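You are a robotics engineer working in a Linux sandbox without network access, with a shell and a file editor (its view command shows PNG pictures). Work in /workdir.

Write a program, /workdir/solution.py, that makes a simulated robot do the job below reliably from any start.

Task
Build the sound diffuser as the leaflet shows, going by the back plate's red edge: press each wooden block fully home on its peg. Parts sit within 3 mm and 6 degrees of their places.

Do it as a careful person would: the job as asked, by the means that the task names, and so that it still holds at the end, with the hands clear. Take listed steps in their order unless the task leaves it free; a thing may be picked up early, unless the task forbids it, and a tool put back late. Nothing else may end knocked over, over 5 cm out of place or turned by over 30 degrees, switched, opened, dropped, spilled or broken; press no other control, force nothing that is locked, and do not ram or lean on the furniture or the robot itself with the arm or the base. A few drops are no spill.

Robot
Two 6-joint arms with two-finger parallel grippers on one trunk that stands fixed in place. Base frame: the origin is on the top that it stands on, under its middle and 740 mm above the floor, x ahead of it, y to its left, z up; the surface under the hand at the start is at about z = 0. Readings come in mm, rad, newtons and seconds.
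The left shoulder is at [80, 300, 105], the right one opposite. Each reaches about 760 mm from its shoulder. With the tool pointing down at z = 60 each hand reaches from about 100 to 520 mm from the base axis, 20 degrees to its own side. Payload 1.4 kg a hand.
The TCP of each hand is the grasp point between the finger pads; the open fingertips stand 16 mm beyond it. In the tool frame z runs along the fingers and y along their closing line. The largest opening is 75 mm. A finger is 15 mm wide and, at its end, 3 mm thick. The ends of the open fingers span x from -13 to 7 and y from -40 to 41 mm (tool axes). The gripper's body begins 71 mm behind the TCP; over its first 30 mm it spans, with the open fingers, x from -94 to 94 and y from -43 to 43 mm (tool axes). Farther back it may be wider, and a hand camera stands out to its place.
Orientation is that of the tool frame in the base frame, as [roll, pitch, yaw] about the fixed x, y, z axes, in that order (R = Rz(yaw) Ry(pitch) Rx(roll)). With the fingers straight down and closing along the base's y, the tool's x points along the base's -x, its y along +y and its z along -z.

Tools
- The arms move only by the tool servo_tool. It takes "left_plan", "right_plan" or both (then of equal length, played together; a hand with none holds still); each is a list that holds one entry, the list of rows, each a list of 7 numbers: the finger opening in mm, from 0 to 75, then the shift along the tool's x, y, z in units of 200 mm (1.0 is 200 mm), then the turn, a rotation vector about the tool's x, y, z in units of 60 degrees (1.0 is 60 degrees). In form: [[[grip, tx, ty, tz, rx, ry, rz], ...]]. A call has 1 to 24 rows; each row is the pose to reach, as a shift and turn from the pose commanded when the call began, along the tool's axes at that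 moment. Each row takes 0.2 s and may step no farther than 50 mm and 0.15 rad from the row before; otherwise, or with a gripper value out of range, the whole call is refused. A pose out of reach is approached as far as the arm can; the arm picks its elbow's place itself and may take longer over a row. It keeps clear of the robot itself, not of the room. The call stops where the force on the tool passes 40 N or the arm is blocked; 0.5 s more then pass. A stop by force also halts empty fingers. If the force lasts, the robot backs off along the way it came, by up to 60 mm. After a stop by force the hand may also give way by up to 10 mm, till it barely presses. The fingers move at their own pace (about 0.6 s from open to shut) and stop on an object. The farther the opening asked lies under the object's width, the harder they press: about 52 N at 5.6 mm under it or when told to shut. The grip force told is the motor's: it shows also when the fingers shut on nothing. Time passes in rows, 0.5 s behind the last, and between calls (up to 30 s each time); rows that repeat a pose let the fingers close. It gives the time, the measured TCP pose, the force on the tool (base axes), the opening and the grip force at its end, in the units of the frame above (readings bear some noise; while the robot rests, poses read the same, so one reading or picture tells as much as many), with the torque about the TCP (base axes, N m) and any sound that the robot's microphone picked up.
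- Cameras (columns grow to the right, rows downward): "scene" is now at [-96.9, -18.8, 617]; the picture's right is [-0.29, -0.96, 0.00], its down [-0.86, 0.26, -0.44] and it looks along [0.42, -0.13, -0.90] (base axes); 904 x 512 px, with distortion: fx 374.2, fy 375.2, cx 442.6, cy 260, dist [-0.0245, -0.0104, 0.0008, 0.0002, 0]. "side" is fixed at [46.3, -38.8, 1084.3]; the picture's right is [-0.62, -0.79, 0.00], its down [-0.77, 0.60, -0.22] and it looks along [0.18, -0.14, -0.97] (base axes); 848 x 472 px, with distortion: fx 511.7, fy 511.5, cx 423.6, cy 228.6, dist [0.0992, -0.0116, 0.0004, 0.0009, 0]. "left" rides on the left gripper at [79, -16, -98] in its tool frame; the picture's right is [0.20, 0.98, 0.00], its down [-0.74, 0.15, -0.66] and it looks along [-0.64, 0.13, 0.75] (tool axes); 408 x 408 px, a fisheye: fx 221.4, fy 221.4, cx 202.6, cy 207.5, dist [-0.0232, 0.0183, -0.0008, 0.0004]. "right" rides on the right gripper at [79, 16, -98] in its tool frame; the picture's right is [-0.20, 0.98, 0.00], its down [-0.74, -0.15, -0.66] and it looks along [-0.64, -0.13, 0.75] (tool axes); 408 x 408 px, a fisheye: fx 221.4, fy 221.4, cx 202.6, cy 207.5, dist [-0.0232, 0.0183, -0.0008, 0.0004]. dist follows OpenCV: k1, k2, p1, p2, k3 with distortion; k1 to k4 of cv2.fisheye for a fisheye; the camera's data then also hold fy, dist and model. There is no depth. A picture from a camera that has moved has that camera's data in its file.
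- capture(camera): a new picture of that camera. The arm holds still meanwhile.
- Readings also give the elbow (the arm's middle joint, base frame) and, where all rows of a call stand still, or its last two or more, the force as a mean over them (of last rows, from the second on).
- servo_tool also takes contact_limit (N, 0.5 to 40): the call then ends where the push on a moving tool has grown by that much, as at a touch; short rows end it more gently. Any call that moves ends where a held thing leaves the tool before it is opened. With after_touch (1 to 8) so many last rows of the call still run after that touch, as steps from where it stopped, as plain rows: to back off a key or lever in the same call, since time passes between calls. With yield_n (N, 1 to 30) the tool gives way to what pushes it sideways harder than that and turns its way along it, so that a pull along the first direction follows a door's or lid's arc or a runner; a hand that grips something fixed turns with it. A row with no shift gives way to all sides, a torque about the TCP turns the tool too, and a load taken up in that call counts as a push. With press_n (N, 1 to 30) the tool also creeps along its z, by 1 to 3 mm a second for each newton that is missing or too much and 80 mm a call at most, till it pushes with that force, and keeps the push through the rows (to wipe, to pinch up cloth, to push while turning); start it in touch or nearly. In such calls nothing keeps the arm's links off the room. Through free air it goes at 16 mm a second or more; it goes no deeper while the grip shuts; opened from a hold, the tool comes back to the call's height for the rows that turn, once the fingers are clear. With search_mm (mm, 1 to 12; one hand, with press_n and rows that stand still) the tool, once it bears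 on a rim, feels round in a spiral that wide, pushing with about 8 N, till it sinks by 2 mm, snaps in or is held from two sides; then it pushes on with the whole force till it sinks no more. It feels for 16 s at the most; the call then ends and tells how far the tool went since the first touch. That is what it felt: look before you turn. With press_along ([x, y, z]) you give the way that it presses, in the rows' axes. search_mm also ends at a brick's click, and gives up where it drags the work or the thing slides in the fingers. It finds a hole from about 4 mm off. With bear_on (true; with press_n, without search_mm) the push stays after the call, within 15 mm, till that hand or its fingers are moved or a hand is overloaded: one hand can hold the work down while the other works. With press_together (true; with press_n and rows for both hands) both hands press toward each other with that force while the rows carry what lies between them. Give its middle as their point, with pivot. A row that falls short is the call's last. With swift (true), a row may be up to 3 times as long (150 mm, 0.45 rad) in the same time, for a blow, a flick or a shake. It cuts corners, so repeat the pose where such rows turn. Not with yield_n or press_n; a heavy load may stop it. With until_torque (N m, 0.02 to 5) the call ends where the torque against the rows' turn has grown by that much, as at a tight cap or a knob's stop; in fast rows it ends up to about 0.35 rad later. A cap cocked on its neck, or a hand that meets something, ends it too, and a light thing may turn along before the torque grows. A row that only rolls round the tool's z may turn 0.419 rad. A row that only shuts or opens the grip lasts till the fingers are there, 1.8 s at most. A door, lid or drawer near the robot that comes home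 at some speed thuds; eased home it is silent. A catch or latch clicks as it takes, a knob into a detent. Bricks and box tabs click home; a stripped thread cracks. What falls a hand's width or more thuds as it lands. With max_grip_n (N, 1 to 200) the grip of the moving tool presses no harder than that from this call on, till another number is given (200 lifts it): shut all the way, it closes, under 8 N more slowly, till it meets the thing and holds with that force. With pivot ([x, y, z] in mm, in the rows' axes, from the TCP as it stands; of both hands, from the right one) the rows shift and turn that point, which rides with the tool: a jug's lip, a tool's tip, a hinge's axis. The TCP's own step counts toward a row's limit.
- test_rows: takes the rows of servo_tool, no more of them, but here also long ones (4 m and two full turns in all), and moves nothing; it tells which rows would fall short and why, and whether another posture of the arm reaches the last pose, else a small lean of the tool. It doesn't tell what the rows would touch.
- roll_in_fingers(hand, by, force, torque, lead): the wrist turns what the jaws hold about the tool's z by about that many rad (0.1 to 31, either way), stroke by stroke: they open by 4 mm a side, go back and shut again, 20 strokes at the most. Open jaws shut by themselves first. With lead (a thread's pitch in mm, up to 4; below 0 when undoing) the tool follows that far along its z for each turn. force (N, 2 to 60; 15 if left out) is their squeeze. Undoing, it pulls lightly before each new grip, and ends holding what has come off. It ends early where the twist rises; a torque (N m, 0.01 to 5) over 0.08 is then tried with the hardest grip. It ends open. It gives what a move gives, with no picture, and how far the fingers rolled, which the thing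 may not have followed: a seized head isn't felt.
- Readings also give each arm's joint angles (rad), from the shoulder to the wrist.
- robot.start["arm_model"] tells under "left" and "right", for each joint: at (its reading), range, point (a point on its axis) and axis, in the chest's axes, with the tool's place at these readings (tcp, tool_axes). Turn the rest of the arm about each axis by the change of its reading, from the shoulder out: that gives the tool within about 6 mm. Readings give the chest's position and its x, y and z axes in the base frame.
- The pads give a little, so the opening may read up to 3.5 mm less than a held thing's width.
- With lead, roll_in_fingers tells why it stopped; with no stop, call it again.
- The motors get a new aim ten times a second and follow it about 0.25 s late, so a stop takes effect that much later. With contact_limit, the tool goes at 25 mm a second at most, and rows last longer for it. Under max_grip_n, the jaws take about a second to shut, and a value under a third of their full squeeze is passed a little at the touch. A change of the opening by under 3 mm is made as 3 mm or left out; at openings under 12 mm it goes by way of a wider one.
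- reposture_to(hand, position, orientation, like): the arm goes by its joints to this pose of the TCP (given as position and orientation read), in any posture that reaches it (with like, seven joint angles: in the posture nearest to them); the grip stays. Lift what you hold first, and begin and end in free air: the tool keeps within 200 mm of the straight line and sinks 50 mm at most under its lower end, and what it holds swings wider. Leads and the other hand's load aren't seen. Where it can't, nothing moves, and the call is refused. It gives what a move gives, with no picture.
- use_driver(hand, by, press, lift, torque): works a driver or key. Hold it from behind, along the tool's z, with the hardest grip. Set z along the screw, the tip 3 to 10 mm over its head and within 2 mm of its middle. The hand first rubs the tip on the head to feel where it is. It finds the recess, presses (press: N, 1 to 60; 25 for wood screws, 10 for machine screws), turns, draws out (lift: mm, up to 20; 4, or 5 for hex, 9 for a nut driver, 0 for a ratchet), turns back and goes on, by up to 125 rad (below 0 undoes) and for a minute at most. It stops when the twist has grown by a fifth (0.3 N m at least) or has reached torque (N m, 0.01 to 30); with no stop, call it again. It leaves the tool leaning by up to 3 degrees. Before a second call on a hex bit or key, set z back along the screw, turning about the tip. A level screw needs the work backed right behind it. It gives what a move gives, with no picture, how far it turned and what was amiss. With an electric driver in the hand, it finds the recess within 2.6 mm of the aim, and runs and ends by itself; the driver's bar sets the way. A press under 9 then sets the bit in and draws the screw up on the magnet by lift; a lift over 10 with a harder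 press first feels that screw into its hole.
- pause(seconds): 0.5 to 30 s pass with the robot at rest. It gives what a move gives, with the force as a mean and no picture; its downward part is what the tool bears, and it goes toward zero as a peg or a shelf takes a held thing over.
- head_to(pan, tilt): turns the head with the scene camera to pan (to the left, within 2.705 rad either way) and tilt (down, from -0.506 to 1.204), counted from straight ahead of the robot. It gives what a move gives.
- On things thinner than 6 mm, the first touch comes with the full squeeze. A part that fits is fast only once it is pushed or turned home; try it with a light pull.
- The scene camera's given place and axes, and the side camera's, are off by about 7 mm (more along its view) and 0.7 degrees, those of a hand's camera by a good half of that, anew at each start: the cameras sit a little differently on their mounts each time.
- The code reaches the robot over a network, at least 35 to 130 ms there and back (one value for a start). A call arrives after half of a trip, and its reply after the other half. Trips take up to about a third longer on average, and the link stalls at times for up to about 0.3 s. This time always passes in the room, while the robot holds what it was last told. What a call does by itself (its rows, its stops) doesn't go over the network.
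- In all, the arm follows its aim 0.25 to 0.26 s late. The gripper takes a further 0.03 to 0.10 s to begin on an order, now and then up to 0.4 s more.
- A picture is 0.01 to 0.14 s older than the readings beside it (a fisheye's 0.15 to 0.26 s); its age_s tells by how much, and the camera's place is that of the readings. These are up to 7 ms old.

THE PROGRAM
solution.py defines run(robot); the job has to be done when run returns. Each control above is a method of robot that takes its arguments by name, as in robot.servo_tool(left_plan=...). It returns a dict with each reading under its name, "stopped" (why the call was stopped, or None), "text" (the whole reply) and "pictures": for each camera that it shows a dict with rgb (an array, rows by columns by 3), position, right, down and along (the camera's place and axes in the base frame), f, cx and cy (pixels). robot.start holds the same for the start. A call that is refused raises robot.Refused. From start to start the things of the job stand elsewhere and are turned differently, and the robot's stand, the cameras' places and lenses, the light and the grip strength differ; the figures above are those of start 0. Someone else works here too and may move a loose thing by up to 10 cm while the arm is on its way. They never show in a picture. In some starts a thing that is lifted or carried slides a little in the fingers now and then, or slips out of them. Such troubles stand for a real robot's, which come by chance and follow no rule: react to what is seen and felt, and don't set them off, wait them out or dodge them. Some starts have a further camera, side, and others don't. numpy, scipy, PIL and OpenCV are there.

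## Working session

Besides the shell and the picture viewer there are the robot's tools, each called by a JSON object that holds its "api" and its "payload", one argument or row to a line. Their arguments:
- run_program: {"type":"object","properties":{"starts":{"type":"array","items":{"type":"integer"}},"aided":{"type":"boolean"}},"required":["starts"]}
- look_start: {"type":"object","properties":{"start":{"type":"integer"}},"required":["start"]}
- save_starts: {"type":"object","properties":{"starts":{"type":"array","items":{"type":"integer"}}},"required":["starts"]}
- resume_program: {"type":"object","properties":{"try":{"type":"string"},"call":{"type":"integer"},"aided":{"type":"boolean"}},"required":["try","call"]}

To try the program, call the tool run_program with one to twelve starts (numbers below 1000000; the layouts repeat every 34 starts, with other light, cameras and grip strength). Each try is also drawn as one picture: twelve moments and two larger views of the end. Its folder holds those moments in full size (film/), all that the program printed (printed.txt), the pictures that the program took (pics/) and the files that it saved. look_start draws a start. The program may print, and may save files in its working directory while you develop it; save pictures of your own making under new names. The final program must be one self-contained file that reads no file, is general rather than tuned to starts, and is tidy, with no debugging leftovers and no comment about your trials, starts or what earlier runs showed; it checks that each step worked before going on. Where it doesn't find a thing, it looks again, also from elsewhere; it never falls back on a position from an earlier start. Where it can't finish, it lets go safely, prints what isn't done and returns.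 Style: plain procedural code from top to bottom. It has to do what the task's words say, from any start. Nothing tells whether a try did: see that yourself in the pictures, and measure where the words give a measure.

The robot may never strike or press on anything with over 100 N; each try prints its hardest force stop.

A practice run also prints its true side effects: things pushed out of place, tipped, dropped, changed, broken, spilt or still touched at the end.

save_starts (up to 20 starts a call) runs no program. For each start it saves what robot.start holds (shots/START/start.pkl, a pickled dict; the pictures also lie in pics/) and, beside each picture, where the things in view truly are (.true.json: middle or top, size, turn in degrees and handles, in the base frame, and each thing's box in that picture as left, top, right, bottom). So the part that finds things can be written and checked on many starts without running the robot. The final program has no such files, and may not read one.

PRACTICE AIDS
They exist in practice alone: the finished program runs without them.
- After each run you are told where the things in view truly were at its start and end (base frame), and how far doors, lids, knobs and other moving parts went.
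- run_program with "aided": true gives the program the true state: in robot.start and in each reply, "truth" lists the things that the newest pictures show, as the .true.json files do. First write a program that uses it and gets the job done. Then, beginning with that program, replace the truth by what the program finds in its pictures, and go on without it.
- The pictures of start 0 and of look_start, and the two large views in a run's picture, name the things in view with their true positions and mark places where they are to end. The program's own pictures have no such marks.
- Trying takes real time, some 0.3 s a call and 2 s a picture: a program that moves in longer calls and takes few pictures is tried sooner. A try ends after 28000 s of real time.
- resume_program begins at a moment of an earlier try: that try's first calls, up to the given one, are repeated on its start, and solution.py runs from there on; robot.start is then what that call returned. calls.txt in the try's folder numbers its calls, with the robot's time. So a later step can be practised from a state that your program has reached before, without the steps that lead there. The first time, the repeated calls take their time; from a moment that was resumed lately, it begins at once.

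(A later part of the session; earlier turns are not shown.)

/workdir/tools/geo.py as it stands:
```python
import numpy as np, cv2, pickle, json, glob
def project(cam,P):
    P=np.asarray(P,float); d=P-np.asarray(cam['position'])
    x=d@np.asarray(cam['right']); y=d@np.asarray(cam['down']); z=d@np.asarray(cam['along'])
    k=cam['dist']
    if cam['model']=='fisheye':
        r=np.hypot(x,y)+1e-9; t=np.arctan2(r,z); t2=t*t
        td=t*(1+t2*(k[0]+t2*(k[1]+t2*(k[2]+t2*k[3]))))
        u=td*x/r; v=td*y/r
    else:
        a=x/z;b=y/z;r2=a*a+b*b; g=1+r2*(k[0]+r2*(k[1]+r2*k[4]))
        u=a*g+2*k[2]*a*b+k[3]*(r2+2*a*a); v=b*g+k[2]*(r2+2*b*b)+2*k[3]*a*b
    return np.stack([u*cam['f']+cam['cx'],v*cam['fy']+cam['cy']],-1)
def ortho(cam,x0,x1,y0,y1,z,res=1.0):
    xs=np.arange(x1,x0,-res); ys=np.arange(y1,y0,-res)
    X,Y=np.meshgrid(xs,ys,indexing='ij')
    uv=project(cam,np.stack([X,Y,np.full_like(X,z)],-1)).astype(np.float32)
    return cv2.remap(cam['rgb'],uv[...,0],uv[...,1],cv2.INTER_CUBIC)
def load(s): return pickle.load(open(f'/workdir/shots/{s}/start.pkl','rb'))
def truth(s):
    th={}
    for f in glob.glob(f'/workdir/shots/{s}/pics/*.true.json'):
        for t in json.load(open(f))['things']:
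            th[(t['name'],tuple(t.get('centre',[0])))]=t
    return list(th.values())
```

```bash
cd /workdir; cat src/30_see.py src/45_find.py
```

```text
# ---------------------------------------------------------------- pictures

def make_view(picture):
    u, _, v = np.linalg.svd(np.array([picture["right"], picture["down"], picture["along"]], float).T)
    rgb = np.asarray(picture["rgb"]).astype(np.float32)
    view = {"pose": frame(u @ v, picture["position"]), "cov": None,
            "rgb": cv2.GaussianBlur(rgb, (0, 0), 0.6),
            "focal": np.array([picture["f"], picture.get("fy", picture["f"])]),
            "centre": np.array([picture["cx"], picture["cy"]]),
            "dist": np.r_[picture.get("dist", []), np.zeros(5)],
            "fisheye": picture.get("model") == "fisheye"}
    usable = np.zeros(rgb.shape[:2], np.uint8)
    usable[4:-4, 4:-4] = 1
    if view["fisheye"]:
        rows, columns = np.indices(usable.shape)
        usable[np.hypot(columns - picture["cx"], rows - picture["cy"]) > 1.07 * picture["f"]] = 0
    view["usable"] = usable
    return view


def project(view, points):
    local = (points - view["pose"][:3, 3]) @ view["pose"][:3, :3]
    x, y, z, k = local[..., 0], local[..., 1], local[..., 2], view["dist"]
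    if view["fisheye"]:
        radius = np.hypot(x, y) + 1e-9
        angle = np.arctan2(radius, z)
        s = np.minimum(angle * angle, 2.0)
        gain = angle * (1 + s * (k[0] + s * (k[1] + s * (k[2] + s * k[3])))) / radius
        u, v = gain * x, gain * y
    else:
        x, y = x / np.maximum(z, 1.0), y / np.maximum(z, 1.0)
        s = np.minimum(x * x + y * y, 2.5)
        gain = 1 + s * (k[0] + s * (k[1] + s * k[4]))
        u = x * gain + 2 * k[2] * x * y + k[3] * (s + 2 * x * x)
        v = y * gain + k[2] * (s + 2 * y * y) + 2 * k[3] * x * y
    return np.stack([u, v], -1) * view["focal"] + view["centre"]


def interpolate(image, pixels):
    flat = pixels.reshape(-1, 2).astype(np.float32)
    grid = np.concatenate([flat, np.zeros((1024 - len(flat) % 1024, 2), np.float32)]).reshape(-1, 1024, 2)
    values = cv2.remap(image, grid, None, cv2.INTER_LINEAR, borderMode=cv2.BORDER_REPLICATE)
    return values.reshape((-1,) + image.shape[2:])[:len(flat)].reshape(pixels.shape[:-1] + image.shape[2:])


def nearest(image, pixels, *channel):
    columns = np.clip(pixels[..., 0] + 0.5, 0, image.shape[1] - 1).astype(int)
    rows = np.clip(pixels[..., 1] + 0.5, 0, image.shape[0] - 1).astype(int)
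    return image[(rows, columns) + channel]


def paint(image, view, points, value, margin):
    """Fill the part of a picture that the hull of some points covers."""
    pairs = np.array(np.triu_indices(len(points), 1))
    parts = np.linspace(0, 1, 5)[:, None, None]
    points = (points[pairs[0]] * parts + points[pairs[1]] * (1 - parts)).reshape(-1, 3)
    points = points[(points - view["pose"][:3, 3]) @ view["pose"][:3, 2] > 15]
    if len(points):
        hull = cv2.convexHull(np.clip(project(view, points), -3000, 3000).round().astype(np.int32))
        cv2.fillConvexPoly(image, hull, value)
        if margin:
            cv2.polylines(image, [hull], True, value, 2 * margin)
    return image


def blot(view, points, margin):
    paint(view["usable"], view, points, 0, margin)


def in_sight(view, points, boxes):
    """Which points lie in the usable picture with no box before them."""
    seen = nearest(view["usable"], project(view, points)) > 0
    if boxes:
        eye = view["pose"][:3, 3]
        seen &= ray_entry(eye, points, boxes).min(1) > 1 - 1.5 / np.linalg.norm(points - eye, axis=1)
    return seen


def board_colour(view, plate, boxes):
    """Colour of the grey board in a picture, or None if too little of it shows."""
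    x, y = np.meshgrid(np.arange(-120, 121, 12.0), np.r_[-355:-120:12.0, 125:356:12.0])
    points = apply(plate, np.c_[x.ravel(), y.ravel(), np.full(x.size, BOARD_TOP + 1)])
    colours = np.log(nearest(view["rgb"], project(view, points[in_sight(view, points, boxes)])) + 4)
    colours = colours[np.ptp(colours, axis=1) < 0.35]
    if len(colours) < 60:
        return None
    light = colours.mean(1, keepdims=True)
    return np.exp(np.median(colours - light, 0) + np.median(light))


def read_colours(view, white):
    """Give each pixel its probability of showing each material. A channel at its limit may be brighter."""
    rgb = cv2.GaussianBlur(view["rgb"], (0, 0), 0.6) + 4
    red, green, blue = np.log(rgb / white.astype(np.float32)).transpose(2, 0, 1)
    grain, full = (1.2 / rgb[..., 1]) ** 2, np.clip((rgb - 244) / 10, 0, 1).transpose(2, 0, 1)
    odds = []
    for means, sigmas in MATERIALS.values():
        g = green + full[1] * np.maximum(blue + means[1] - 0.12 * green - green, 0)
        r = red + full[0] * np.maximum(g + means[0] + 0.35 * (g - blue) - red, 0)
        light = (r + g + blue) / 3
        features = (r - g - 0.35 * (g - blue), g - blue + 0.12 * light, light)
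        variances = [grain + s * s for s in sigmas]
        misfit = sum((f - m) ** 2 / v for f, m, v in zip(features, means, variances))
        odds.append((1 + misfit / 6) ** -4.5 / np.sqrt(variances[0] * variances[1] * variances[2]))
    odds = np.stack(odds, -1)
    view["material"] = odds / (odds.sum(-1, keepdims=True) + 0.15)
    view["white"] = white


# ---------------------------------------------------------------- fitting boxes to pictures

EDGE_SAMPLES = 8
ALONG_EDGE = np.exp(-0.5 * (np.subtract.outer(np.arange(EDGE_SAMPLES), np.arange(EDGE_SAMPLES)) / 1.5) ** 2)


@functools.lru_cache(maxsize=None)
def edge_model(half):
    """Pieces of a box's edges: sample points, normals of the two faces, direction."""
    points, normals, directions = [], [], []
    for a in range(3):
        b, c, axes = (a + 1) % 3, (a + 2) % 3, np.eye(3)
        pieces = int(np.ceil(half[a] / 26))
        steps = np.linspace(-1, 1, pieces * EDGE_SAMPLES) * (half[a] - min(2.5, 0.3 * half[a]))
        for first in (axes[b], -axes[b]):
            for second in (axes[c], -axes[c]):
                for row in steps.reshape(pieces, EDGE_SAMPLES):
                    points.append(row[:, None] * axes[a] + half[b] * first + half[c] * second)
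                    normals.append((first, second))
                    directions.append(axes[a])
    return np.array(points), np.array(normals), np.array(directions)


def visible_edges(view, boxes, others):
    """The edges of the boxes as a view should show them; the other boxes only hide things."""
    eye, parts = view["pose"][:3, 3], []
    for i, box in enumerate(boxes):
        points, normals, directions = edge_model(tuple(box["half"]))
        axes = box["pose"][:3, :3]
        to_eye = (eye - box["pose"][:3, 3]) @ axes - points[:, EDGE_SAMPLES // 2]
        facing = np.einsum("sjk,sk->sj", normals, to_eye) / np.linalg.norm(to_eye, axis=1)[:, None]
        outline = facing.min(1) < 0
        keep = (facing.max(1) > 0) & (outline | ((facing.min(1) > 0.15) & (box["half"][0] > 10)))
        if box["kind"] not in LENGTH:
            keep &= normals[:, :, 2].max(1) > 0
            outline = keep
        parts.append((np.full(keep.sum(), i), apply(box["pose"], points[keep]), directions[keep] @ axes.T,
                      normals[keep].sum(1) @ axes.T, outline[keep]))
    owner, points, direction, outward, outline = (np.concatenate(p) for p in zip(*parts))
    pixels = project(view, points)
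    seen = nearest(view["usable"], pixels) > 0
    shown = seen.sum(1) > 1
    owner, points, direction, outward, outline, pixels, seen = (
        a[shown] for a in (owner, points, direction, outward, outline, pixels, seen))
    along = project(view, points + 0.5 * direction[:, None]) - pixels
    normal = along[..., ::-1] * (1, -1) / (np.linalg.norm(along, axis=-1, keepdims=True) + 1e-9)
    side = ((project(view, points + 0.5 * outward[:, None]) - pixels) * normal).sum(-1, keepdims=True)
    kinds = np.array([MATERIAL_INDEX.get(b["kind"], -1) for b in boxes + others])
    outline = np.repeat(outline[:, None], EDGE_SAMPLES, 1)
    for grow in (0.8, -0.8):
        probes = (points + grow * outward[:, None]).reshape(-1, 3)
        entry = ray_entry(eye, probes, boxes + others)
        entry[np.arange(len(probes)), np.repeat(owner, EDGE_SAMPLES)] = np.inf
        first = entry.min(1).reshape(seen.shape)
        seen = seen & (first > 1 - 2.5 / np.linalg.norm(points - eye, axis=-1))
        if grow > 0:
            behind = kinds[entry.argmin(1)].reshape(seen.shape)
            outline = outline & ~(np.isfinite(first) & (behind == kinds[owner][:, None]))
    spacing = np.linalg.norm(pixels[:, -1] - pixels[:, 0], axis=-1) / (EDGE_SAMPLES - 1)
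    return {"owner": owner, "points": points, "pixels": pixels, "normal": normal * np.where(side < 0, -1, 1),
            "outline": outline, "seen": seen, "material": kinds[owner],
            "share": seen * np.minimum(spacing / 4, 1)[:, None]}


def find_edges(view, edges, reach):
    """How many pixels off each expected edge the real one lies, and how well it shows."""
    steps = np.arange(-reach - 2.5, reach + 2.6, 0.5)
    normal = edges["normal"][:, :, None]
    pixels = edges["pixels"][:, :, None] + normal * steps[:, None]
    blend = ALONG_EDGE * edges["seen"][:, None, :]
    blend = blend / (blend.sum(-1, keepdims=True) + 1e-6)
    sideways = normal[..., ::-1] * (0.8, -0.8)
    colours = (interpolate(view["rgb"], pixels + sideways) + interpolate(view["rgb"], pixels - sideways)) / 2
    colours = (blend @ colours.reshape(len(blend), EDGE_SAMPLES, 3 * len(steps))).reshape(colours.shape)
    slope = np.linalg.norm(colours[:, :, 2:] - colours[:, :, :-2], axis=-1)
    before, here, after = slope[..., 2:-4], slope[..., 3:-3], slope[..., 4:-2]
    contrast = here / (colours[:, :, 4:-4].mean(-1) + 0.3 * view["white"].mean())
    own = blend @ nearest(view["material"], pixels, edges["material"][:, None, None])
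    inner, outer = own[..., :-8], own[..., 8:]
    likely = (0.08 + inner) * np.where(edges["outline"][..., None], 1.15 - outer, 0.3 + 0.7 * outer)
    score = np.sqrt(contrast) * likely * np.exp(-0.5 * (steps[4:-4] / reach) ** 2) * (here >= before) * (here >= after)
    best = score.argmax(-1)[..., None]
    before, here, after, contrast, likely, score = (
        np.take_along_axis(a, best, -1)[..., 0] for a in (before, here, after, contrast, likely, score))
    fraction = np.clip(0.5 * (before - after) / np.minimum(before - 2 * here + after, -1e-9), -0.5, 0.5)
    quality = np.clip((contrast - 0.025) / 0.1, 0, 1) * np.minimum(0.15 + 1.7 * likely, 1) * (score > 0)
    return steps[4:-4][best[..., 0]] + 0.5 * fraction, quality * edges["seen"]


def fit(views, boxes, others, reaches):
    """Move those views and boxes that have a covariance till the boxes' edges match the pictures.

    Each box gets "shown", how much of its edges is in view, and "support", the part that was found.
    Returns the new covariances of what was moved, views first.
    """
    movers = [m for m in views + boxes if m["cov"] is not None]
    column = {id(m): 6 * i for i, m in enumerate(movers)}
    guesses = [m.pop("guess", m["pose"]) for m in movers]
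    prior = np.zeros((6 * len(movers), 6 * len(movers)))
    for i, mover in enumerate(movers):
        prior[6 * i:6 * i + 6, 6 * i:6 * i + 6] = np.linalg.inv(mover["cov"])
    for reach in reaches:
        parts = []
        for view in views:
            edges = visible_edges(view, boxes, others)
            gap, quality = find_edges(view, edges, reach)
            seen = edges["seen"]
            points, normal = edges["points"][seen], edges["normal"][seen]
            owner = edges["owner"][np.nonzero(seen)[0]]
            pull = ((project(view, points + 0.1 * np.eye(3)[:, None]) - edges["pixels"][seen]) * normal).sum(-1).T / 0.1
            slopes = np.zeros((len(points), len(prior)))
            for mover, rows, sign in [(view, owner >= 0, -1)] + [(b, owner == i, 1) for i, b in enumerate(boxes)]:
                if id(mover) in column and rows.any():
                    lever = np.cross(points[rows] - mover["pose"][:3, 3], pull[rows])
                    slopes[rows, column[id(mover)]:column[id(mover)] + 6] = sign * np.hstack([pull[rows], lever])
            parts.append((slopes, gap[seen], quality[seen], edges["share"][seen], owner))
        slopes, gap, quality, share, owner = (np.concatenate(p) for p in zip(*parts))
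        drift = np.concatenate([offset(g, m["pose"]) for g, m in zip(guesses, movers)] + [[]])
        step, scale = np.zeros(len(prior)), max(0.45, reach / 4)
        for width in (3 * scale, 1.5 * scale, scale, scale):
            weight = quality * share / (1 + ((gap - slopes @ step) / width) ** 2) ** 2 / scale ** 2
            information = slopes.T @ (slopes * weight[:, None]) + prior
            step = np.linalg.solve(information, slopes.T @ (weight * gap) + prior @ drift)
        for i, mover in enumerate(movers):
            mover["pose"] = nudge(mover["pose"], step[6 * i:6 * i + 6])
    found = np.minimum(2 * quality, 1) * np.exp(-0.5 * ((gap - slopes @ step) / 0.7) ** 2)
    for i, box in enumerate(boxes):
        box["shown"] = share[owner == i].sum()
        box["support"] = (share * found)[owner == i].sum() / (box["shown"] + 1e-6)
    covariance = np.linalg.inv(information)
    return [covariance[6 * i:6 * i + 6, 6 * i:6 * i + 6] for i in range(len(movers))]


def aim_view(view, boxes, others, reach, count=250):
    """Turn a view coarsely, so that the boxes' outlines enclose their colours."""
    edges = visible_edges(view, boxes, others)
    use = edges["seen"] & edges["outline"]
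    if use.sum() < 20:
        return
    pick = np.linspace(0, use.sum() - 1, min(use.sum(), 350)).astype(int)
    points, normal, share = (edges[k][use][pick] for k in ("points", "normal", "share"))
    material = edges["material"][np.nonzero(use)[0]][pick]
    values, vectors = np.linalg.eigh(view["cov"])
    origin, random = view["pose"], np.random.default_rng(0)
    best = np.zeros(6)
    for width, band in ((1.0, reach), (0.45, 0.6 * reach), (0.2, 2.5), (0.1, 2.0)):
        tries = best + np.vstack([np.zeros(6), width * random.standard_normal((count, 6))])
        steps = (tries * np.sqrt(values)) @ vectors.T
        turns = Rotation.from_rotvec(steps[:, 3:]).as_matrix()
        pixels = project(view, (points - origin[:3, 3] - steps[:, None, :3]) @ turns + origin[:3, 3])
        inner = nearest(view["material"], pixels - band * normal, material)
        outer = nearest(view["material"], pixels + band * normal, material)
        best = tries[((inner * (1.2 - outer)) @ share / share.sum() - 0.004 * (tries ** 2).sum(1)).argmax()]
    view["pose"] = nudge(origin, vectors @ (best * np.sqrt(values)))


def plate_boxes(plate, cells):
    """The back plate, its red edge and the pegs in the given cells."""
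    edge = STRIP - PLATE_HALF
    boxes = [span_box("plate", plate, (edge, -PLATE_HALF, BOARD_TOP), (PLATE_HALF, PLATE_HALF, PLATE_TOP)),
             span_box("red", plate, (-PLATE_HALF, -PLATE_HALF, BOARD_TOP), (edge, PLATE_HALF, PLATE_TOP))]
    for cell in cells:
        peg = plate @ shift(np.r_[PEG_XY[cell], (PLATE_TOP + PEG_TOP) / 2])
        boxes.append(make_box("beige", peg, (PEG_HALF, PEG_HALF, (PEG_TOP - PLATE_TOP) / 2)))
    return boxes


def find_plate(view):
    """Rough pose of the back plate, by its pegs and its red edge; None if it isn't in the picture."""
    xs, ys = np.arange(-50, 750, 2.0), np.arange(-800, 800, 2.0)
    x, y = np.meshgrid(xs, ys, indexing="ij")
    pixels = project(view, np.stack([x, y, np.full_like(x, (PLATE_TOP + PEG_TOP) / 2)], -1))
    above = np.log(interpolate(view["rgb"], pixels) + 8)
    light = cv2.GaussianBlur(above[..., :2].mean(-1), (0, 0), 1.2)
    ring = cv2.circle(np.zeros((23, 23), np.uint8), (11, 11), 10, 1, 1)
    pegs = cv2.GaussianBlur(np.clip(light - cv2.dilate(light, ring), 0, 0.6) * nearest(view["usable"], pixels), (0, 0), 1)
    red = cv2.GaussianBlur(np.clip(above[..., 0] - above[..., 1] - 0.6, 0, 0.5), (0, 0), 1.5)
    marks = ((pegs, np.array(list(PEG_XY.values()))), (red, np.array([(-100, y) for y in (-75, -25, 25, 75)])))
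    best, plate, rim = 3.0, None, 70
    for heading in np.arange(0, 360, 3) * DEG:
        axes = rot(heading * EZ)
        score = sum(image[rim + i:i - rim, rim + j:j - rim]
                    for image, points in marks for i, j in np.round(points @ axes[:2, :2].T / 2).astype(int))
        if score.max() > best:
            i, j = np.unravel_index(score.argmax(), score.shape)
            best, plate = score.max(), frame(axes, (xs[i + rim], ys[j + rim], 0))
    return plate


def find_leaflet(view, plate):
    """The leaflet, whose white rim stands out from the table behind the board."""
    half, heights = LEAFLET_SIZE[0] / 2, np.arange(10, 150, 12.0)
    rim = np.array([(0, y, 0) for y in np.linspace(10 - half, half - 10, 30)] + [(0, y, z) for y in (-half, half) for z in heights])
    inward = np.where(rim[:, 2:] > 0, -np.sign(rim[:, 1:2]) * EY, EZ) @ rot(LEAFLET_LEAN * EY).T
    rim = rim @ rot(LEAFLET_LEAN * EY).T
    x, y = (a.ravel() for a in np.meshgrid(np.arange(130, 280, 3.0), np.arange(-200, 200, 5.0)))
    feet = apply(plate, np.c_[x, y, 0 * x])
    white = cv2.GaussianBlur(view["material"][..., MATERIAL_INDEX["board"]], (0, 0), 1)
    best = (-np.inf,)
    for yaw in np.arctan2(plate[1, 0], plate[0, 0]) + np.arange(-12, 13, 2) * DEG:
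        inner, outer = (project(view, feet[:, None] + (rim + step * inward) @ rot(yaw * EZ).T) for step in (6, -6))
        score = ((nearest(white, inner) - nearest(white, outer)) * nearest(view["usable"], outer)).mean(1)
        best = max(best, (score.max(), *feet[score.argmax(), :2], yaw))
    return leaflet_box(*best[1:])
# ---------------------------------------------------------------- finding loose blocks

FLOOR_ORIGIN, FLOOR_STEP, FLOOR_SHAPE = np.array([-100.0, -800.0]), 4.0, (200, 340)


def lattice(count):
    """Points on the surface of a cube."""
    steps = np.linspace(-1, 1, count)
    points = np.array([(x, y, z) for x in steps for y in steps for z in steps])
    return points[np.abs(points).max(1) == 1]


def floor_heights(boxes):
    """A map of how high things stand."""
    places = FLOOR_ORIGIN + FLOOR_STEP * np.indices(FLOOR_SHAPE).reshape(2, -1).T
    heights = np.zeros(len(places))
    for box in boxes:
        near = np.abs(places - box["pose"][:2, 3]).max(1) < np.linalg.norm(box["half"])
        entry = ray_entry(box["pose"][:3, 3] * (1, 1, 0) + 1e5 * EZ, np.c_[places[near], np.zeros(near.sum())], [box])
        heights[near] = np.maximum(heights[near], 1e5 * (1 - entry[:, 0]) - 0.2)
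    return heights.reshape(FLOOR_SHAPE)


def set_down(kind, places, turns, floor):
    """Middles of blocks that are lowered onto the floor at the places, turned as given."""
    half = np.array([SIDE, SIDE, LENGTH[kind]]) / 2
    points = (lattice(4) * half) @ turns.transpose(0, 2, 1)
    below = nearest(floor, ((places[:, None] + 0.85 * points[..., :2] - FLOOR_ORIGIN) / FLOOR_STEP)[..., ::-1])
    return np.c_[places, (below - points[..., 2]).max(1)]


def block_colours(job, view):
    """The blocks' colours in a view, less the wide patches of them that bright light makes of the table."""
    colours = view["material"][..., :len(STEPS)].copy()
    table = paint(np.ones_like(view["usable"]), view, corners(board_box(job["plate"])), 0, 0).astype(np.float32)
    size = (int(view["focal"][0] * 50 / view["pose"][2, 3]),) * 2
    around = cv2.blur(colours * table[..., None], size) / (cv2.blur(table, size)[..., None] + 0.05)
    colours[..., 0] *= 1 - table * np.clip(2 * cv2.blur(around[..., 0], size) - 0.5, 0, 0.8)
    return colours


def colour_gains(view, boxes):
    """For each pixel and kind, how far it speaks for a block that isn't among the boxes."""
    covered = np.zeros((len(STEPS),) + view["usable"].shape, np.uint8)
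    for box in boxes:
        if box["kind"] in STEPS:
            paint(covered[STEPS.index(box["kind"])], view, corners(box), 1, 1)
    colours, taken = view["colours"], covered.any(0)[..., None]
    fresh = colours * (1 - covered.transpose(1, 2, 0)) * np.where(taken, 0.5, 1)
    gains = 1.3 * fresh - 0.3 * fresh.sum(-1, keepdims=True) - (1 - colours.sum(-1, keepdims=True)) * ~taken
    return (gains * view["usable"][..., None]).astype(np.float32)


def colour_scores(views, kind, middles, turns, inset, floor):
    """How well blocks of a kind would fit the colours, less a little for standing high."""
    half = np.array([SIDE, SIDE, LENGTH[kind]]) / 2
    points = middles[:, None] + (lattice(3) * (half - inset)) @ turns.transpose(0, 2, 1)
    score = sum(nearest(v["gains"], project(v, points), STEPS.index(kind)).mean(1) for v in views)
    flat = half[np.abs(turns[:, 2]).argmax(1)] + nearest(floor, ((middles[:, :2] - FLOOR_ORIGIN) / FLOOR_STEP)[..., ::-1])
    return score - 0.02 * np.clip(middles[:, 2] - flat, -3, 40)


def rough_poses(job, views, kind, floor, count):
    """The poses, all different, in which a block of a kind fits the colours best."""
    x, y = np.meshgrid(np.arange(-270, 260, 6.0), np.arange(-400, 520, 6.0))
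    places = apply(job["plate"], np.c_[x.ravel(), y.ravel(), 0 * x.ravel()])[:, :2]
    ground = nearest(floor, ((places - FLOOR_ORIGIN) / FLOOR_STEP)[..., ::-1])
    middles, turns = [], []
    for height, tip, yaws in ((LENGTH[kind] / 2, 0, range(0, 90, 15)), (SIDE / 2, 90, range(0, 180, 15))):
        points = np.c_[places, ground + height][:, None] + 10 * lattice(2)
        hint = sum(nearest(v["gains"], project(v, points), STEPS.index(kind)).mean(1) for v in views)
        likely = places[[i for i in np.argsort(-hint)[:250] if hint[i] > 0.25]]
        for yaw in yaws:
            turns.append(np.tile(rot(yaw * DEG * EZ) @ rot(tip * DEG * EY), (len(likely), 1, 1)))
            middles.append(set_down(kind, likely, turns[-1], floor))
    middles, turns, poses = np.concatenate(middles), np.concatenate(turns), []
    scores = colour_scores(views, kind, middles, turns, 4, floor)
    while len(poses) < count and len(scores) and scores.max() > 0.15:
        middle, turn = middles[scores.argmax()], turns[scores.argmax()]
        scores[(np.linalg.norm(middles - middle, axis=1) < 20) & (np.abs(turns[:, :, 2] @ turn[:, 2]) > 0.75)] = 0
        for reach in (4.0, 2.5, 1.5):
            steps = np.vstack([np.zeros(5), reach * job["random"].standard_normal((120, 5))])
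            steps[60:, 2:4] = 0
            tries = Rotation.from_rotvec(steps[:, 2:] * (3, 3, 2) * DEG).as_matrix() @ turn
            spots = set_down(kind, middle[:2] + steps[:, :2], tries, floor)
            best = colour_scores(views, kind, spots, tries, 2, floor).argmax()
            middle, turn = spots[best], tries[best]
        poses.append(frame(turn, middle))
    return poses


def level_block(block, floor):
    """Set a block that lies nearly flat on the floor quite flat, and sure to stay so."""
    axes, middle = block["pose"][:3, :3], block["pose"][:3, 3]
    axis = np.abs(axes[2]).argmax()
    lean = np.cross(axes[:, axis] * np.sign(axes[2, axis]), EZ)
    level = rot(lean) @ axes
    rest = set_down(block["kind"], middle[None, :2], level[None], floor)[0]
    under = nearest(floor, ((middle[:2] - FLOOR_ORIGIN) / FLOOR_STEP)[::-1])
    if np.linalg.norm(lean) < 0.09 and abs(rest[2] - middle[2]) < 4 and rest[2] - under < block["half"][axis] + 1:
        block["pose"], block["cov"] = frame(level, rest), spread((3, 3, 0.5), (0.5, 0.5, 4))


def rate_block(views, block, known, floor):
    """Fit a block to the views, and rate it by the colour that it explains and the edges that are found."""
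    for reaches in ((4, 2.5), (2, 1.5)):
        block["cov"] = spread((3, 3, 2), (4, 4, 4))
        level_block(block, floor)
        fit(views, [block], known, reaches)
    area = 0
    for view in views:
        inside = paint(np.zeros_like(view["usable"]), view, corners(block), 1, 0) > 0
        scale = np.linalg.norm(block["pose"][:3, 3] - view["pose"][:3, 3]) / view["focal"][0]
        area += view["gains"][inside, STEPS.index(block["kind"])].sum() * scale ** 2
    overlap = -min(box_distance(apply(block["pose"], lattice(5) * block["half"]), box).min() for box in known)
    return area / (SIDE * (SIDE + 0.6 * LENGTH[block["kind"]])) * block["support"] * (overlap < 7)


def search_views(job, views):
    """Copies of the views that are fixed in place and ready for seeking blocks."""
    views = [dict(view, cov=None, usable=view["usable"].copy(), colours=block_colours(job, view)) for view in views]
    for view in views:
        blot(view, corners(dict(job["leaflet"], half=job["leaflet"]["half"] * (0.01, 1, 0.6))), 0)
    return views


def rated_blocks(job, views, kind, known, floor, guesses):
    """Rated blocks of a kind beside the known boxes: first in the guessed poses, then as the colours suggest."""
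    for view in views:
        view["gains"] = colour_gains(view, known)
    blocks = [make_block(kind, pose) for pose in guesses + rough_poses(job, views, kind, floor, 5)]
    for block in blocks:
        block.update(rating=rate_block(views, block, known, floor), socket=0, inspected=0)
    return blocks


def find_blocks(job, views):
    """The loose blocks that the views show."""
    views, known = search_views(job, views), built_boxes(job) + fittings(job["plate"])
    floor = floor_heights(known + [board_box(job["plate"])])
    missing = [DESIGN[r][c] for r, c in CELLS if (r, c) not in job["done"]]
    blocks = []
    for least in (0.6, 0.15):
        for kind in ("teal", "orange", "brown", "beige"):
            while kind in missing:
                tries = [b for b in rated_blocks(job, views, kind, known + blocks, floor, []) if b["rating"] > least]
                if not tries:
                    break
                blocks.append(max(tries, key=lambda b: b["rating"]))
                missing.remove(kind)
                floor = np.maximum(floor, floor_heights(blocks[-1:]))
    return blocks


def find_again(job, view, block):
    """Seek a block afresh in a close view, and move it where it fits clearly better. Tells whether it is seen."""
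    known = built_boxes(job) + fittings(job["plate"]) + [b for b in job["blocks"] if b is not block]
    floor = floor_heights(known + [board_box(job["plate"])])
    old, *tries = rated_blocks(job, search_views(job, [view]), block["kind"], known, floor, [block["pose"]])
    if old["support"] > block["support"] + 0.15:
        block.update(pose=old["pose"], support=old["support"])
    in_place = block["support"] > 0.5 or block["shown"] < 6
    best = max([old] + [b for b in tries if distance(b["pose"], block["pose"]) < (25 if in_place else 160)],
               key=lambda b: b["rating"])
    alike = distance(best["pose"], block["pose"]) < 3 and abs(best["pose"][:3, 2] @ block["pose"][:3, 2]) > 0.99
    if not alike and best["rating"] > max(0.4, 1.15 * old["rating"] * in_place):
        block.update(best)
        note_socket(view, block, known)
        return True
    return in_place
```

```bash
cd /workdir; cat tools/build.sh tools/odd.sh tools/tr.sh tools/ed.py; cat exp/trace.py; cat exp/spy.py; ls runs
```

```text
#!/bin/bash
cd /workdir; python3 - "$@" <<'P'
import glob,sys
parts=[open(f).read().strip('\n') for f in sorted(glob.glob('src/*.py'))+['exp/%s.py'%x for x in sys.argv[1:]]]
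open('solution.py','w').write('\n\n\n'.join(parts)+'\n')
P
python3 -c "import solution" && wc -l solution.py
#!/bin/bash
# only the unusual events of runs
for r in "$@"; do f=/workdir/runs/$r/trace.txt; echo "== $r plans $(grep -c PLAN $f) surveys $(grep -c ' survey' $f) retries $(grep -c RETRY $f) inspect $(grep -c inspect_ends $f) press35 $(grep -c 'press 35' $f) $(tail -1 $f | cut -d']' -f1)"
grep -B1000000 END $f | awk '/PLAN/{p=$0; if(/SKEW|None/){print; p=""}; next} /False|FAILED|again|no room|tamp|leant|stopped|out of reach|thud/{if(p!=""){print p; p=""}; print}' | grep -v "avoid False" | sed -E 's/ t[0-9]+ r[0-9]+//; s/array//g; s/ +/ /g; s/\. / /g; s/\.\]/]/g; s/right hand out of reach, approached as far as the arm can//' | cut -c1-165
done
#!/bin/bash
# tr.sh run [from to [all]]
f=/workdir/runs/$1/trace.txt
if [ -z "$4" ]; then
awk -F'[][ ]' -v a=${2:-0} -v b=${3:-99999} '$2>=a && $2<=b' $f | grep -v "glide\|mount\|None snap\|press .* True\|lower_past True\|bear_down True\|pick_up True\|put_down True\|press_home True\|line_up .* True\|travel . True\|let_go\|found" | grep -v " look . miss" | sed -E 's/ t[0-9]+ r[0-9]+//; s/array//g; s/ +/ /g; s/\. / /g; s/\.\]/]/g' | cut -c1-170
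else
awk -F'[][ ]' -v a=$2 -v b=$3 '$2>=a && $2<=b' $f | sed -E 's/ t[0-9]+ r[0-9]+//; s/array//g; s/ +/ /g; s/\. / /g; s/\.\]/]/g; s/ sd \[[^]]*\]//' | cut -c1-170
fi
def edit(p,*pairs):
    s=open(p).read()
    for a,b in pairs:
        assert s.count(a)==1,(p,a,s.count(a))
        s=s.replace(a,b)
    open(p,'w').write(s)
def cut(p,a,b,new):
    s=open(p).read(); i=s.index(a); j=s.index(b,i) if b else len(s)
    open(p,'w').write(s[:i]+new+s[j:])
def _plan(r,job,cell):
    if r['cost']==np.inf: say('PLAN',cell,None); return
    b=r['block']; say('PLAN',cell,b['kind'],b['pose'][:3,3].round(),'z',b['pose'][:3,2].round(1),'sock %.1f'%b['socket'],r['hand'],'cost %.1f'%r['cost'],'SKEW %s'%fmt(r['skew'])[2:] if r['skew'].any() else '','lean %.0f'%(np.arccos(-(b['pose']@r['grasp'])[2,2])/DEG),'->',r['cell'] or (r['target'][:3,3].round(),r['target'][:3,2].round(1)),'lean %.0f'%(np.arccos(-(r['target']@r['grasp'])[2,2])/DEG))
wrap('plan_move',_plan)
def simple(name): wrap(name,lambda r,*a,**k: say('',name,r if not isinstance(r,list) else len(r)))
for n in ('pick_up','put_down','press_home','bear_down','tamp','let_go','survey','inspect_ends','avoid','seat_error','lower_past'): simple(n)
def _line(r,job,arm,goal,tol): say('  line_up','%.0f'%(goal[2,3]-arm['held']['half'][2]-PLATE_TOP),r,fmt(foot_miss(arm,goal)))
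wrap('line_up',_line)
_again=find_again
def find_again(job,view,b):
    p=b['pose']; r=_again(job,view,b)
    if not r or b['pose'] is not p: say(' again',b['kind'],r,p[:3,3].round(),p[:3,2].round(1),'->',b['pose'][:3,3].round(),b['pose'][:3,2].round(1),'rating %.2f sup %.2f'%(b['rating'],b['support']))
    return r
def _rise(r,job,arm,h):
    if h==10: say('  RETRY')
wrap('rise',_rise)
def _room(r,*a,**k):
    if not r: say('  no room')
wrap('has_room',_room)
def _press(r,job,arm,point,force): say('   press',force,r,'F',arm['force'].round())
wrap('press_with',_press)
def _glide(r,job,arm,tool,*a,**k): say('   glide',r,'off',fmt(offset(true_tool(arm),tool)),'push',motor_push(arm)/DEG,'F',arm['force'].round())
wrap('glide',_glide)
_run=run
def run(robot):
    try: _run(Spy(robot))
    finally:
        save()
        say('END',sorted(JOB[0]['done']))


import time, pickle, copy, sys, traceback
np.set_printoptions(suppress=True,linewidth=200,precision=1)
LOG=[]; JOB=[None]; T0=time.time()
def snap():
    if JOB[0] is None: return None
    return copy.deepcopy({k:v for k,v in JOB[0].items() if k!='robot'})
def slim(r):
    e=dict(r)
    if 'pictures' in e: e['pictures']={k:{a:b for a,b in p.items() if a!='rgb'} for k,p in e['pictures'].items()}
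    return e
class Spy:
    def __init__(s,robot): s.r=robot; s.start=robot.start; s.Refused=robot.Refused; s.t=0; LOG.append(dict(slim(robot.start),call='start',kw={}))
    def __getattr__(s,name):
        def f(**kw):
            t=time.time(); j=snap(); r=getattr(s.r,name)(**kw)
            e=slim(r); fr=sys._getframe(1); st=[]
            while fr and len(st)<9: st.append(fr.f_code.co_name); fr=fr.f_back
            e.update(call=name,kw=kw,job=j,real=time.time()-t,stack=[x for x in st if x not in('wrapped','<listcomp>')]); s.t=r.get('t',s.t)
            odd=[l for l in r.get('text','').split('\n') if 'leant' in l or 'out of reach' in l]
            if r.get('stopped') or r.get('heard') or odd: say('   !',name,e['stack'][1:5],r.get('stopped'),r.get('heard'),*odd)
            LOG.append(e); return r
        return f
def say(*a):
    with open('trace.txt','a') as f: print('[%d t%.0f r%.0f]'%(len(LOG)-1,JOB[0]['robot'].t if JOB[0] else 0,time.time()-T0),*a,file=f)
def fmt(o): return np.r_[o[:3],o[3:]/DEG]
def save(): pickle.dump(LOG,open('log.pkl','wb'))
def wrap(name,after):
    g=globals()[name]
    def wrapped(*a,**k):
        r=g(*a,**k); after(r,*a,**k); return r
    globals()[name]=wrapped
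def _take(r,job,reply): JOB[0]=job
wrap('take_readings',_take)
def _learn(r,arm,slopes,miss,prior,post):
    LAST['miss']=miss; LAST['sd']=np.sqrt(np.diag(post))
    if len(miss)==1: say('  mount',miss,fmt(arm['errors'][18:24]))
LAST={}
wrap('learn_errors',_learn)
def _sup(r,boxes): LAST['sup']=r; LAST['tries']=LAST.get('tries',0)+1
wrap('mean_support',_sup)
def _look(r,job,arm,loose=True):
    h=arm['held']
    say(' look',arm['hand'][0],'FAILED' if r is None else ('miss %s sd %s'%(fmt(LAST['miss']),fmt(LAST['sd']))),'sup %.2f/%d'%(LAST['sup'],LAST.pop('tries',0)),'' if h is None else 'held %s %.2f'%(h['pose'][:3,3],h.get('support',-1)))
wrap('look',_look)
def _travel(r,job,arm,tool,rest=3): say(' travel',arm['hand'][0],r,tool[:3,3].round(),'off',fmt(offset(true_tool(arm),tool)))
wrap('travel',_travel)
def _find(r,job,views): say(' found',len(r),'in',len(views),'least %.2f'%min([b['rating'] for b in r]+[9]))
wrap('find_blocks',_find)
002_start1
004_start0
005_start0
006_start0
007_start0
008_start0
009_start1
009_start11
010_start0
011_start0
012_start1
012_start11
012_start22
012_start25
012_start3
012_start5
013_start1
013_start11
013_start15
013_start25
013_start3
013_start5
```

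```bash
cd /workdir; cat tools/dev.py; cat tools/stall.py; tools/odd.sh 013_start1 013_start25 013_start5 013_start15 013_start11 | cut -c1-150 | head -120
```

```text
import sys,glob,pickle,json,os,time
sys.path.insert(0,'/workdir/tools')
import numpy as np
np.set_printoptions(suppress=True,linewidth=200,precision=2)
for _f in sorted(glob.glob('/workdir/src/[0-9]*.py')): exec(compile(open(_f).read(),_f,'exec'))
from geo import load, truth
STARTS=[s for s in sorted(int(x) for x in os.listdir('/workdir/shots')) if os.path.exists(f'/workdir/shots/{s}/start.pkl')]
def plate_y(s): return {11:-60,22:-110,27:-110}.get(s%34,-160)
def tpose(t):
    R=rot([0,0,np.radians(t['yaw'])])
    if t['tilt']>45: R=R@rot([0,np.pi/2,0])
    return frame(R,t['centre'])
def tblocks(tr): return [make_block(t['name'].split()[0],tpose(t)) for t in tr if 'block' in t['name']]
def rpose(r,h): return frame(Rotation.from_euler('xyz',r[h+'_orientation']).as_matrix(),r[h+'_position'])
PAL=np.array([(120,220,240),(0,120,255),(160,160,0),(40,60,130),(0,0,255),(255,170,170),(70,70,70),(0,160,0)],float)
def labels(v): return np.clip(v['material']@PAL*(0.5+0.5*v['usable'][...,None]),0,255).astype(np.uint8)
def draw(v,boxes,others=[],k=2,col=(0,255,0),im=None,gain=1.0):
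    if im is None: im=cv2.resize(np.clip(gain*v['rgb'][...,::-1]*(0.6+0.4*v['usable'][...,None]),0,255).astype(np.uint8),None,fx=k,fy=k,interpolation=cv2.INTER_CUBIC)
    if boxes:
        e=visible_edges(v,boxes,others)
        for p in e['pixels'][e['seen']]: cv2.circle(im,(int((p[0]+.5)*k*16-8),int((p[1]+.5)*k*16-8)),8,col,-1,cv2.LINE_AA,4)
    return im
def grid(ims,cols,path='/workdir/v/a.png'):
    h=max(i.shape[0] for i in ims); w=max(i.shape[1] for i in ims); M=np.zeros((h*((len(ims)+cols-1)//cols),w*cols,3),np.uint8)
    for k,i in enumerate(ims): M[k//cols*h:k//cols*h+i.shape[0],k%cols*w:k%cols*w+i.shape[1]]=i
    cv2.imwrite(path,M)
def getlog(run):
    L=pickle.load(open(f'/workdir/runs/{run}/log.pkl','rb'))
    files=sorted((f for f in glob.glob(f'/workdir/runs/{run}/pics/*.png') if int(os.path.basename(f).split('_')[0])>0),key=lambda f:int(os.path.basename(f).split('_')[0]))
    caps=[e for e in L if e['call']=='capture']
    for e,f in zip(caps,files): e['file']=f
    return L
def pic(e):
    p=dict(e['pictures'][e['kw']['camera']]); p['rgb']=cv2.imread(e['file'])[...,::-1]; return p
class Fake:
    """replays one capture"""
    Refused=Exception
    def __init__(s,e): s.e=e
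    def capture(s,camera): return {'pictures':{camera:pic(s.e)}}
def replay(e):
    import copy
    job=copy.deepcopy(e['job']); job['robot']=Fake(e); return job,job['arms'].get(e['kw']['camera'])
def show(L,idx,cols=3,k=1.0):
    ims=[]
    for i in idx:
        im=cv2.resize(cv2.imread(L[i]['file']),None,fx=k,fy=k,interpolation=cv2.INTER_CUBIC); cv2.putText(im,str(i),(5,20),0,0.7,(0,255,255),2); ims.append(im)
    grid(ims,cols)
def near_truth(e,kind,xy):
    c=[t for t in e.get('truth') or [] if t['name'].startswith(kind) and 'block' in t['name']]
    if not c: return None
    return min(c,key=lambda t:np.linalg.norm(np.array(t['centre'][:2])-xy))
def dump(L,a,b,kind,xy,h='right'):
    for i in range(a,b):
        e=L[i]
        if e['call']=='servo_tool':
            t=near_truth(e,kind,np.array(xy))
            print(i,e['stack'][1],np.round(e[h+'_position'],1),np.round(e[h+'_contact_force'],0),np.round(e[h+'_moment'],1),e.get('heard') or '','STOP' if e['stopped'] else '',t and (t['centre'],t['yaw'],t['tilt']))
import sys; sys.path.insert(0,'tools')
from dev import *
np.set_printoptions(precision=1)
L=getlog(sys.argv[1])
for i in map(int,sys.argv[2:]):
    job=L[i+1]['job']; e=L[i]; h='right' if 'right_plan' in e['kw'] else 'left'; arm=job['arms'][h]
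    T=true_tool(arm); balls=hand_balls(h,arm['width']); P=apply(T,balls[:,:3])
    print(i,'tool',T[:3,3],'z',T[:3,2],'y',T[:3,1],'q',true_joints(arm)/DEG,'F',e[h+'_contact_force'],'M',e[h+'_moment'])
    k=(P[:,2]-balls[:,3]).argmin(); print('  table',(P[:,2]-balls[:,3]).min().round(1),balls[k],P[k])
    for b in obstacles(job):
        d=box_distance(P,b)-balls[:,3]
        if d.min()<14: print('  ',b['kind'],b['pose'][:3,3],b['half'],'d %.1f'%d.min(),balls[d.argmin()], near_truth(e,b['kind'],b['pose'][:2,3]) if b['kind'] in LENGTH else '')
    F=np.array(e[h+'_contact_force']); M=np.array(e[h+'_moment'])*1000
    r=np.cross(F,M)/(F@F); print('  line of action passes (tool axes)',T[:3,:3].T@r,'dir',T[:3,:3].T@F/np.linalg.norm(F))
== 013_start1 plans 32 surveys 1 retries 7 inspect 2 press35 0 [891 t1118 r1689
[23] PLAN (0, 0) beige [ 435 -326 26] z [-0 0 1] sock 2.0 right cost 0.7 lean 10 -> (0, 0) lean 10
[57] ! servo_tool ['set_grip', 'press_home', 'carry_out', 'fill_cell'] None None : row 1 (row 1: the arm can't take that pose from this posture; short
[60] PLAN (1, 3) beige [ 280 -330 25] z [-0 0 1] sock 4.0 right cost 0.4 lean 10 -> (1, 3) lean 10
[82] ! servo_tool ['set_grip', 'press_home', 'carry_out', 'fill_cell'] None None : row 1 (row 1: the arm can't take that pose from this posture; short
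[85] PLAN (2, 1) beige [383 17 25] z [-0 0 1] sock 3.2 right cost 0.5 lean 11 -> (2, 1) lean 10
[105] ! servo_tool ['set_grip', 'press_home', 'carry_out', 'fill_cell'] None None : row 1 (row 1: the arm can't take that pose from this posture; shor
[108] PLAN (3, 2) beige [ 208 -329 25] z [ 0 -0 1] sock 7.0 right cost 0.6 lean 10 -> (3, 2) lean 10
[131] ! servo_tool ['set_grip', 'press_home', 'carry_out', 'fill_cell'] None None : row 1 (row 1: the arm can't take that pose from this posture; shor
[201] PLAN (3, 0) orange [190 74 37] z [-0 -0 1] sock 3.4 right cost 0.2 lean 10 -> (3, 0) lean 10
[224] ! servo_tool ['set_grip', 'press_home', 'carry_out', 'fill_cell'] None None : row 1 (row 1: the arm can't take that pose from this posture; shor
[677] PLAN (2, 2) brown [ 244 -425 33] z [-0.8 0.6 -0 ] sock 4.6 right cost 2.0 lean 30 -> (([ 211., -462., 62]), ([0., 0., 1])) lean 60
[678] PLAN (2, 2) brown [ 244 -425 33] z [-0.8 0.6 -0 ] sock 4.6 right cost 2.2 lean 40 -> (([ 211., -462., 62]), ([0., 0., 1])) lean 50
[679] PLAN (2, 2) brown [ 244 -425 33] z [-0.8 0.6 -0 ] sock 4.6 right cost 2.7 lean 50 -> (([ 351., -322., 62]), ([0., 0., 1])) lean 40
[681] ! servo_tool ['follow', 'travel', 'come_over', 'pick_up'] None None : row 12 (row 12: the arm would meet the robot's body; short by 5.0 mm and 0
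[793] PLAN (3, 1) brown [ 341 -488 33] z [ 1 0 -0] sock 18.3 right cost 2.9 lean 0 -> (([ 361., -402., 33]), ([-0.5, -0.9, 0 ])) lean 0
[808] look r FAILED sup 0.38/3 held [0.2 0 7.2] 0.90
[810] look r FAILED sup 0.00/3 held [0.1 0 7.3] 0.83
[815] PLAN (3, 1) brown [ 360 -405 33] z [-0.5 -0.9 0 ] sock 26.1 right cost 1.9 lean 40 -> (([ 271., -452., 62]), ([0., 0., 1])) lean 50
[830] look r FAILED sup 0.00/3 held [0.7 0.6 4.5] 0.66
[832] look r FAILED sup 0.00/3 held [-0.2 -0.3 5 ] 0.75
== 013_start25 plans 24 surveys 2 retries 10 inspect 2 press35 0 [754 t918 r1383
[61] PLAN (2, 1) beige [376 -3 24] z [-0 0 1] sock 2.0 right cost 0.5 lean 20 -> (2, 1) lean 20
[103] lower_past False
[103] press_home False
[592] PLAN (2, 2) brown [194 155 32] z [ 0.8 -0.5 -0 ] sock 9.6 right cost 1.7 lean 40 -> (([ 385., -452., 62]), ([0., 0., 1])) lean 50
[608] look r FAILED sup 0.00/3 held [-1 -0 6.4] 0.77
[610] look r FAILED sup 0.00/3 held [-1.1 -0 6.4] 0.80
[684] PLAN (3, 1) brown [ 297 -403 33] z [-0.9 -0.5 0 ] sock 11.5 right cost 1.8 lean 50 -> (([ 325., -452., 62]), ([0., 0., 1])) lean 40
[699] look r FAILED sup 0.00/3 held [-26.5 0.1 36.1] 0.88
[701] look r FAILED sup 0.00/3 held [-26.4 0.2 36 ] 0.89
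== 013_start5 plans 21 surveys 1 retries 2 inspect 0 press35 0 [671 t805 r1235
== 013_start15 plans 24 surveys 1 retries 2 inspect 1 press35 0 [675 t838 r1270
[527] PLAN (2, 2) brown [ 257 -440 33] z [-0.9 -0.5 0 ] sock 6.0 right cost 1.5 lean 40 -> (([ 269., -450., 62]), ([0., 0., 1])) lean 50
[542] look r FAILED sup 0.00/3 held [ 0.6 -0.1 7 ] 0.78
[544] look r FAILED sup 0.00/3 held [0.6 0.1 6.9] 0.76
[585] PLAN (3, 1) brown [281 -18 33] z [ 1 -0.1 0 ] sock 3.3 right cost 4.3 SKEW [ 0 0 0 -8] lean 20 -> (([239., 110., 33]), ([0., 1., 0])) lean 20
[599] look r FAILED sup 0.00/3 held [-35.1 0.1 19.4] 0.62
[601] look r FAILED sup 0.00/3 held [-35 0.2 19.3] 0.64
== 013_start11 plans 32 surveys 2 retries 10 inspect 3 press35 1 [959 t1230 r1819
[99] PLAN (3, 2) beige [ 164 -241 23] z [-0.4 -0 0.9] sock 5.1 left cost 3.0 lean 37 -> (([341., 268., 24]), ([0., 0., 1])) lean 50
[106] PLAN (3, 2) beige [ 164 -241 23] z [-0.4 -0 0.9] sock 5.1 right cost 4.5 SKEW [ 0 0 0 -24] lean 16 -> (([ 271., -222., 24]), ([0., 0., 1])) lean
[160] PLAN (1, 2) orange [ 382 -309 37] z [-0 0 1] sock 10.3 right cost 0.4 lean 20 -> (1, 2) lean 20
[203] bear_down False
[214] ! servo_tool ['press_with', 'bear_down', 'tamp', 'press_home'] None snap
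[218] tamp True
[514] PLAN (3, 3) teal [ 160 -322 30] z [ 0.3 -0.9 0.1] sock 1.8 right cost 6.1 SKEW [ 0 -10 0 8] lean 29 -> (([211., 148., 50]), ([0., 0., 1])) lean 
[520] ! servo_tool ['follow', 'glide', 'pick_up', 'carry_out'] None None : row 6 (row 6: the arm would meet the robot's body; short by 4.0 mm and 0.01
[525] ! servo_tool ['follow', 'glide', 'rise', 'go_up'] None None : row 1 (row 1: the arm would meet the robot's body; short by 27.0 mm and 0.017 rad)
[528] no room
[528] put_down False
[528] ! servo_tool ['follow', 'glide', 'rise', 'go_up'] None None : row 1 (row 1: the arm would meet the robot's body; short by 24.0 mm and 0.035 rad)
[767] PLAN (2, 2) brown [186 258 33] z [-0 1 -0] sock 2.6 left cost 2.8 lean 0 -> (([271., 158., 33]), ([-0.9, -0.5, 0 ])) lean 0
[785] look l FAILED sup 0.17/3 held [40.7 -1 7 ] 0.94
```

```bash
cd /workdir; tools/tr.sh 013_start25 72 104 all
```

```text
[72] mount [-0] [-0.9 -7.6 0.4 0.3 -0.2 0.3]
[72] pick_up True
[73] travel r True [ 275 -140 105] off [ 0.7 0.2 0.7 -0.1 0 -0.3]
[75] look r miss [ 0.2 1 0.4 0.2 -0.1 0 ] sup 0.81/1 held [ 3 0.3 13.5] 0.89
[76] glide True off [-0.1 -2 -3.6 -0.3 0.4 -0.2] push [-0.2 0.6 0.7 -0.8 0.5 -0.3] F [-0 2 2]
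[77] look r miss [ 0.1 -0.2 0.1 0.2 -0.1 0 ] sup 0.80/1 held [ 4.2 0.2 13.1] 0.84
[79] look r miss [ 0.1 0 0.2 -0 -0 -0.1] sup 0.80/1 held [ 4.2 0.2 13.1] 0.82
[81] look r miss [ 0.1 0 0 0 0 -0 ] sup 0.81/1 held [ 4.1 0.2 13.2] 0.86
[81] line_up 15 True [ 0.2 -0.1 -0 0 -0 -0.1]
[82] glide True off [-0.9 1.1 9.7 0.1 -0 0.1] push [ 0.3 1.4 2.3 -2.8 0.6 0.3] F [-1 -1 10]
[83] glide True off [ 0.8 -0.2 -2.2 0.1 0.2 0.1] push [ 0.5 -1.3 -1.1 1.7 0.4 0.5] F [ 0 -1 -2]
[83] RETRY
[84] glide True off [-0.5 1.1 2.4 0.5 -0.1 0 ] push [ 0.5 -0.9 0.9 -1 -0.9 0.4] F [4 2 1]
[85] look r miss [-0.4 -0.2 -0.2 -0.1 0.1 0 ] sup 0.81/1 held [ 4.2 0.2 13.3] 0.85
[85] line_up 15 True [ 0.8 -0.9 -1.9 -0.4 -0.2 -0.2]
[86] glide True off [-2.1 0.5 8.2 -0.1 0.4 0.2] push [ 0.3 1.5 2.3 -3 -1 0.4] F [ 0 0 12]
[87] glide True off [ 0.2 -1.7 -0.6 -0.4 0.3 -0.4] push [ 0.4 -1.4 -0.6 0.9 -0.8 0.3] F [ 0 1 -3]
[87] RETRY
[88] glide True off [ 0.1 -0.3 1.9 0 -0.4 0.2] push [ 0.4 -1 0.8 -0.9 -0.7 -0.3] F [4 1 1]
[89] look r miss [ 0.7 0.1 -0.2 0 -0 -0.1] sup 0.79/1 held [ 4.2 0.2 13.1] 0.84
[89] line_up 15 True [-0.7 0.3 -2.4 0.1 0.3 0 ]
[90] glide True off [ 1.6 0.3 11.1 -0.4 -0.4 0.6] push [ 0.3 1.7 2.8 -3 0.9 0.2] F [ 0 0 14]
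[91] glide True off [ 0.6 -0.1 -2.3 0.1 0.2 -0.1] push [ 0.4 -1.2 -1.1 1.7 0.7 0.3] F [ 0 -1 -3]
[91] RETRY
[92] glide True off [-0.9 0.8 1.4 0.2 -0 0.1] push [ 0.3 -1 0.9 -1.1 0.6 0.3] F [4 1 0]
[93] look r miss [-0.4 -0.1 -0 -0.1 0.1 0 ] sup 0.80/1 held [ 4.3 0.2 13.2] 0.84
[95] look r miss [ 0.2 -0 0 0 -0.1 -0 ] sup 0.79/1 held [ 4.1 0.2 13.2] 0.85
[97] look r miss [-0.4 -0.1 0.4 0 0.2 -0 ] sup 0.80/1 held [ 4.2 0.2 13.3] 0.85
[99] look r miss [-0.4 -0.1 0.3 -0 0.1 0 ] sup 0.80/1 held [ 4.3 0.1 13.1] 0.85
[101] look r miss [ 0.6 -0.2 -0.4 -0 -0.1 0 ] sup 0.79/1 held [ 4.2 0.2 13 ] 0.83
[101] line_up 15 True [-0.5 0.9 -2.1 0.4 0.4 0.1]
[102] glide True off [ 2.1 0.7 11.1 -0.2 -0.4 0.7] push [-0.4 1.8 2.8 -3.2 0.7 0.2] F [-1 1 15]
[103] glide True off [-0.2 -0.1 -2.6 0.1 0.4 0.1] push [-0.3 -1.3 -1.1 1.7 0.5 0.3] F [ 0 1 -2]
[103] RETRY
[103] lower_past False
[103] avoid False
[103] press_home False
[104] glide True off [-2.5 -3.4 1.8 -0.3 0.4 -0.1] push [-0.1 -0.8 -1.1 2.1 0.4 0.4] F [ 1 0 -2]
```

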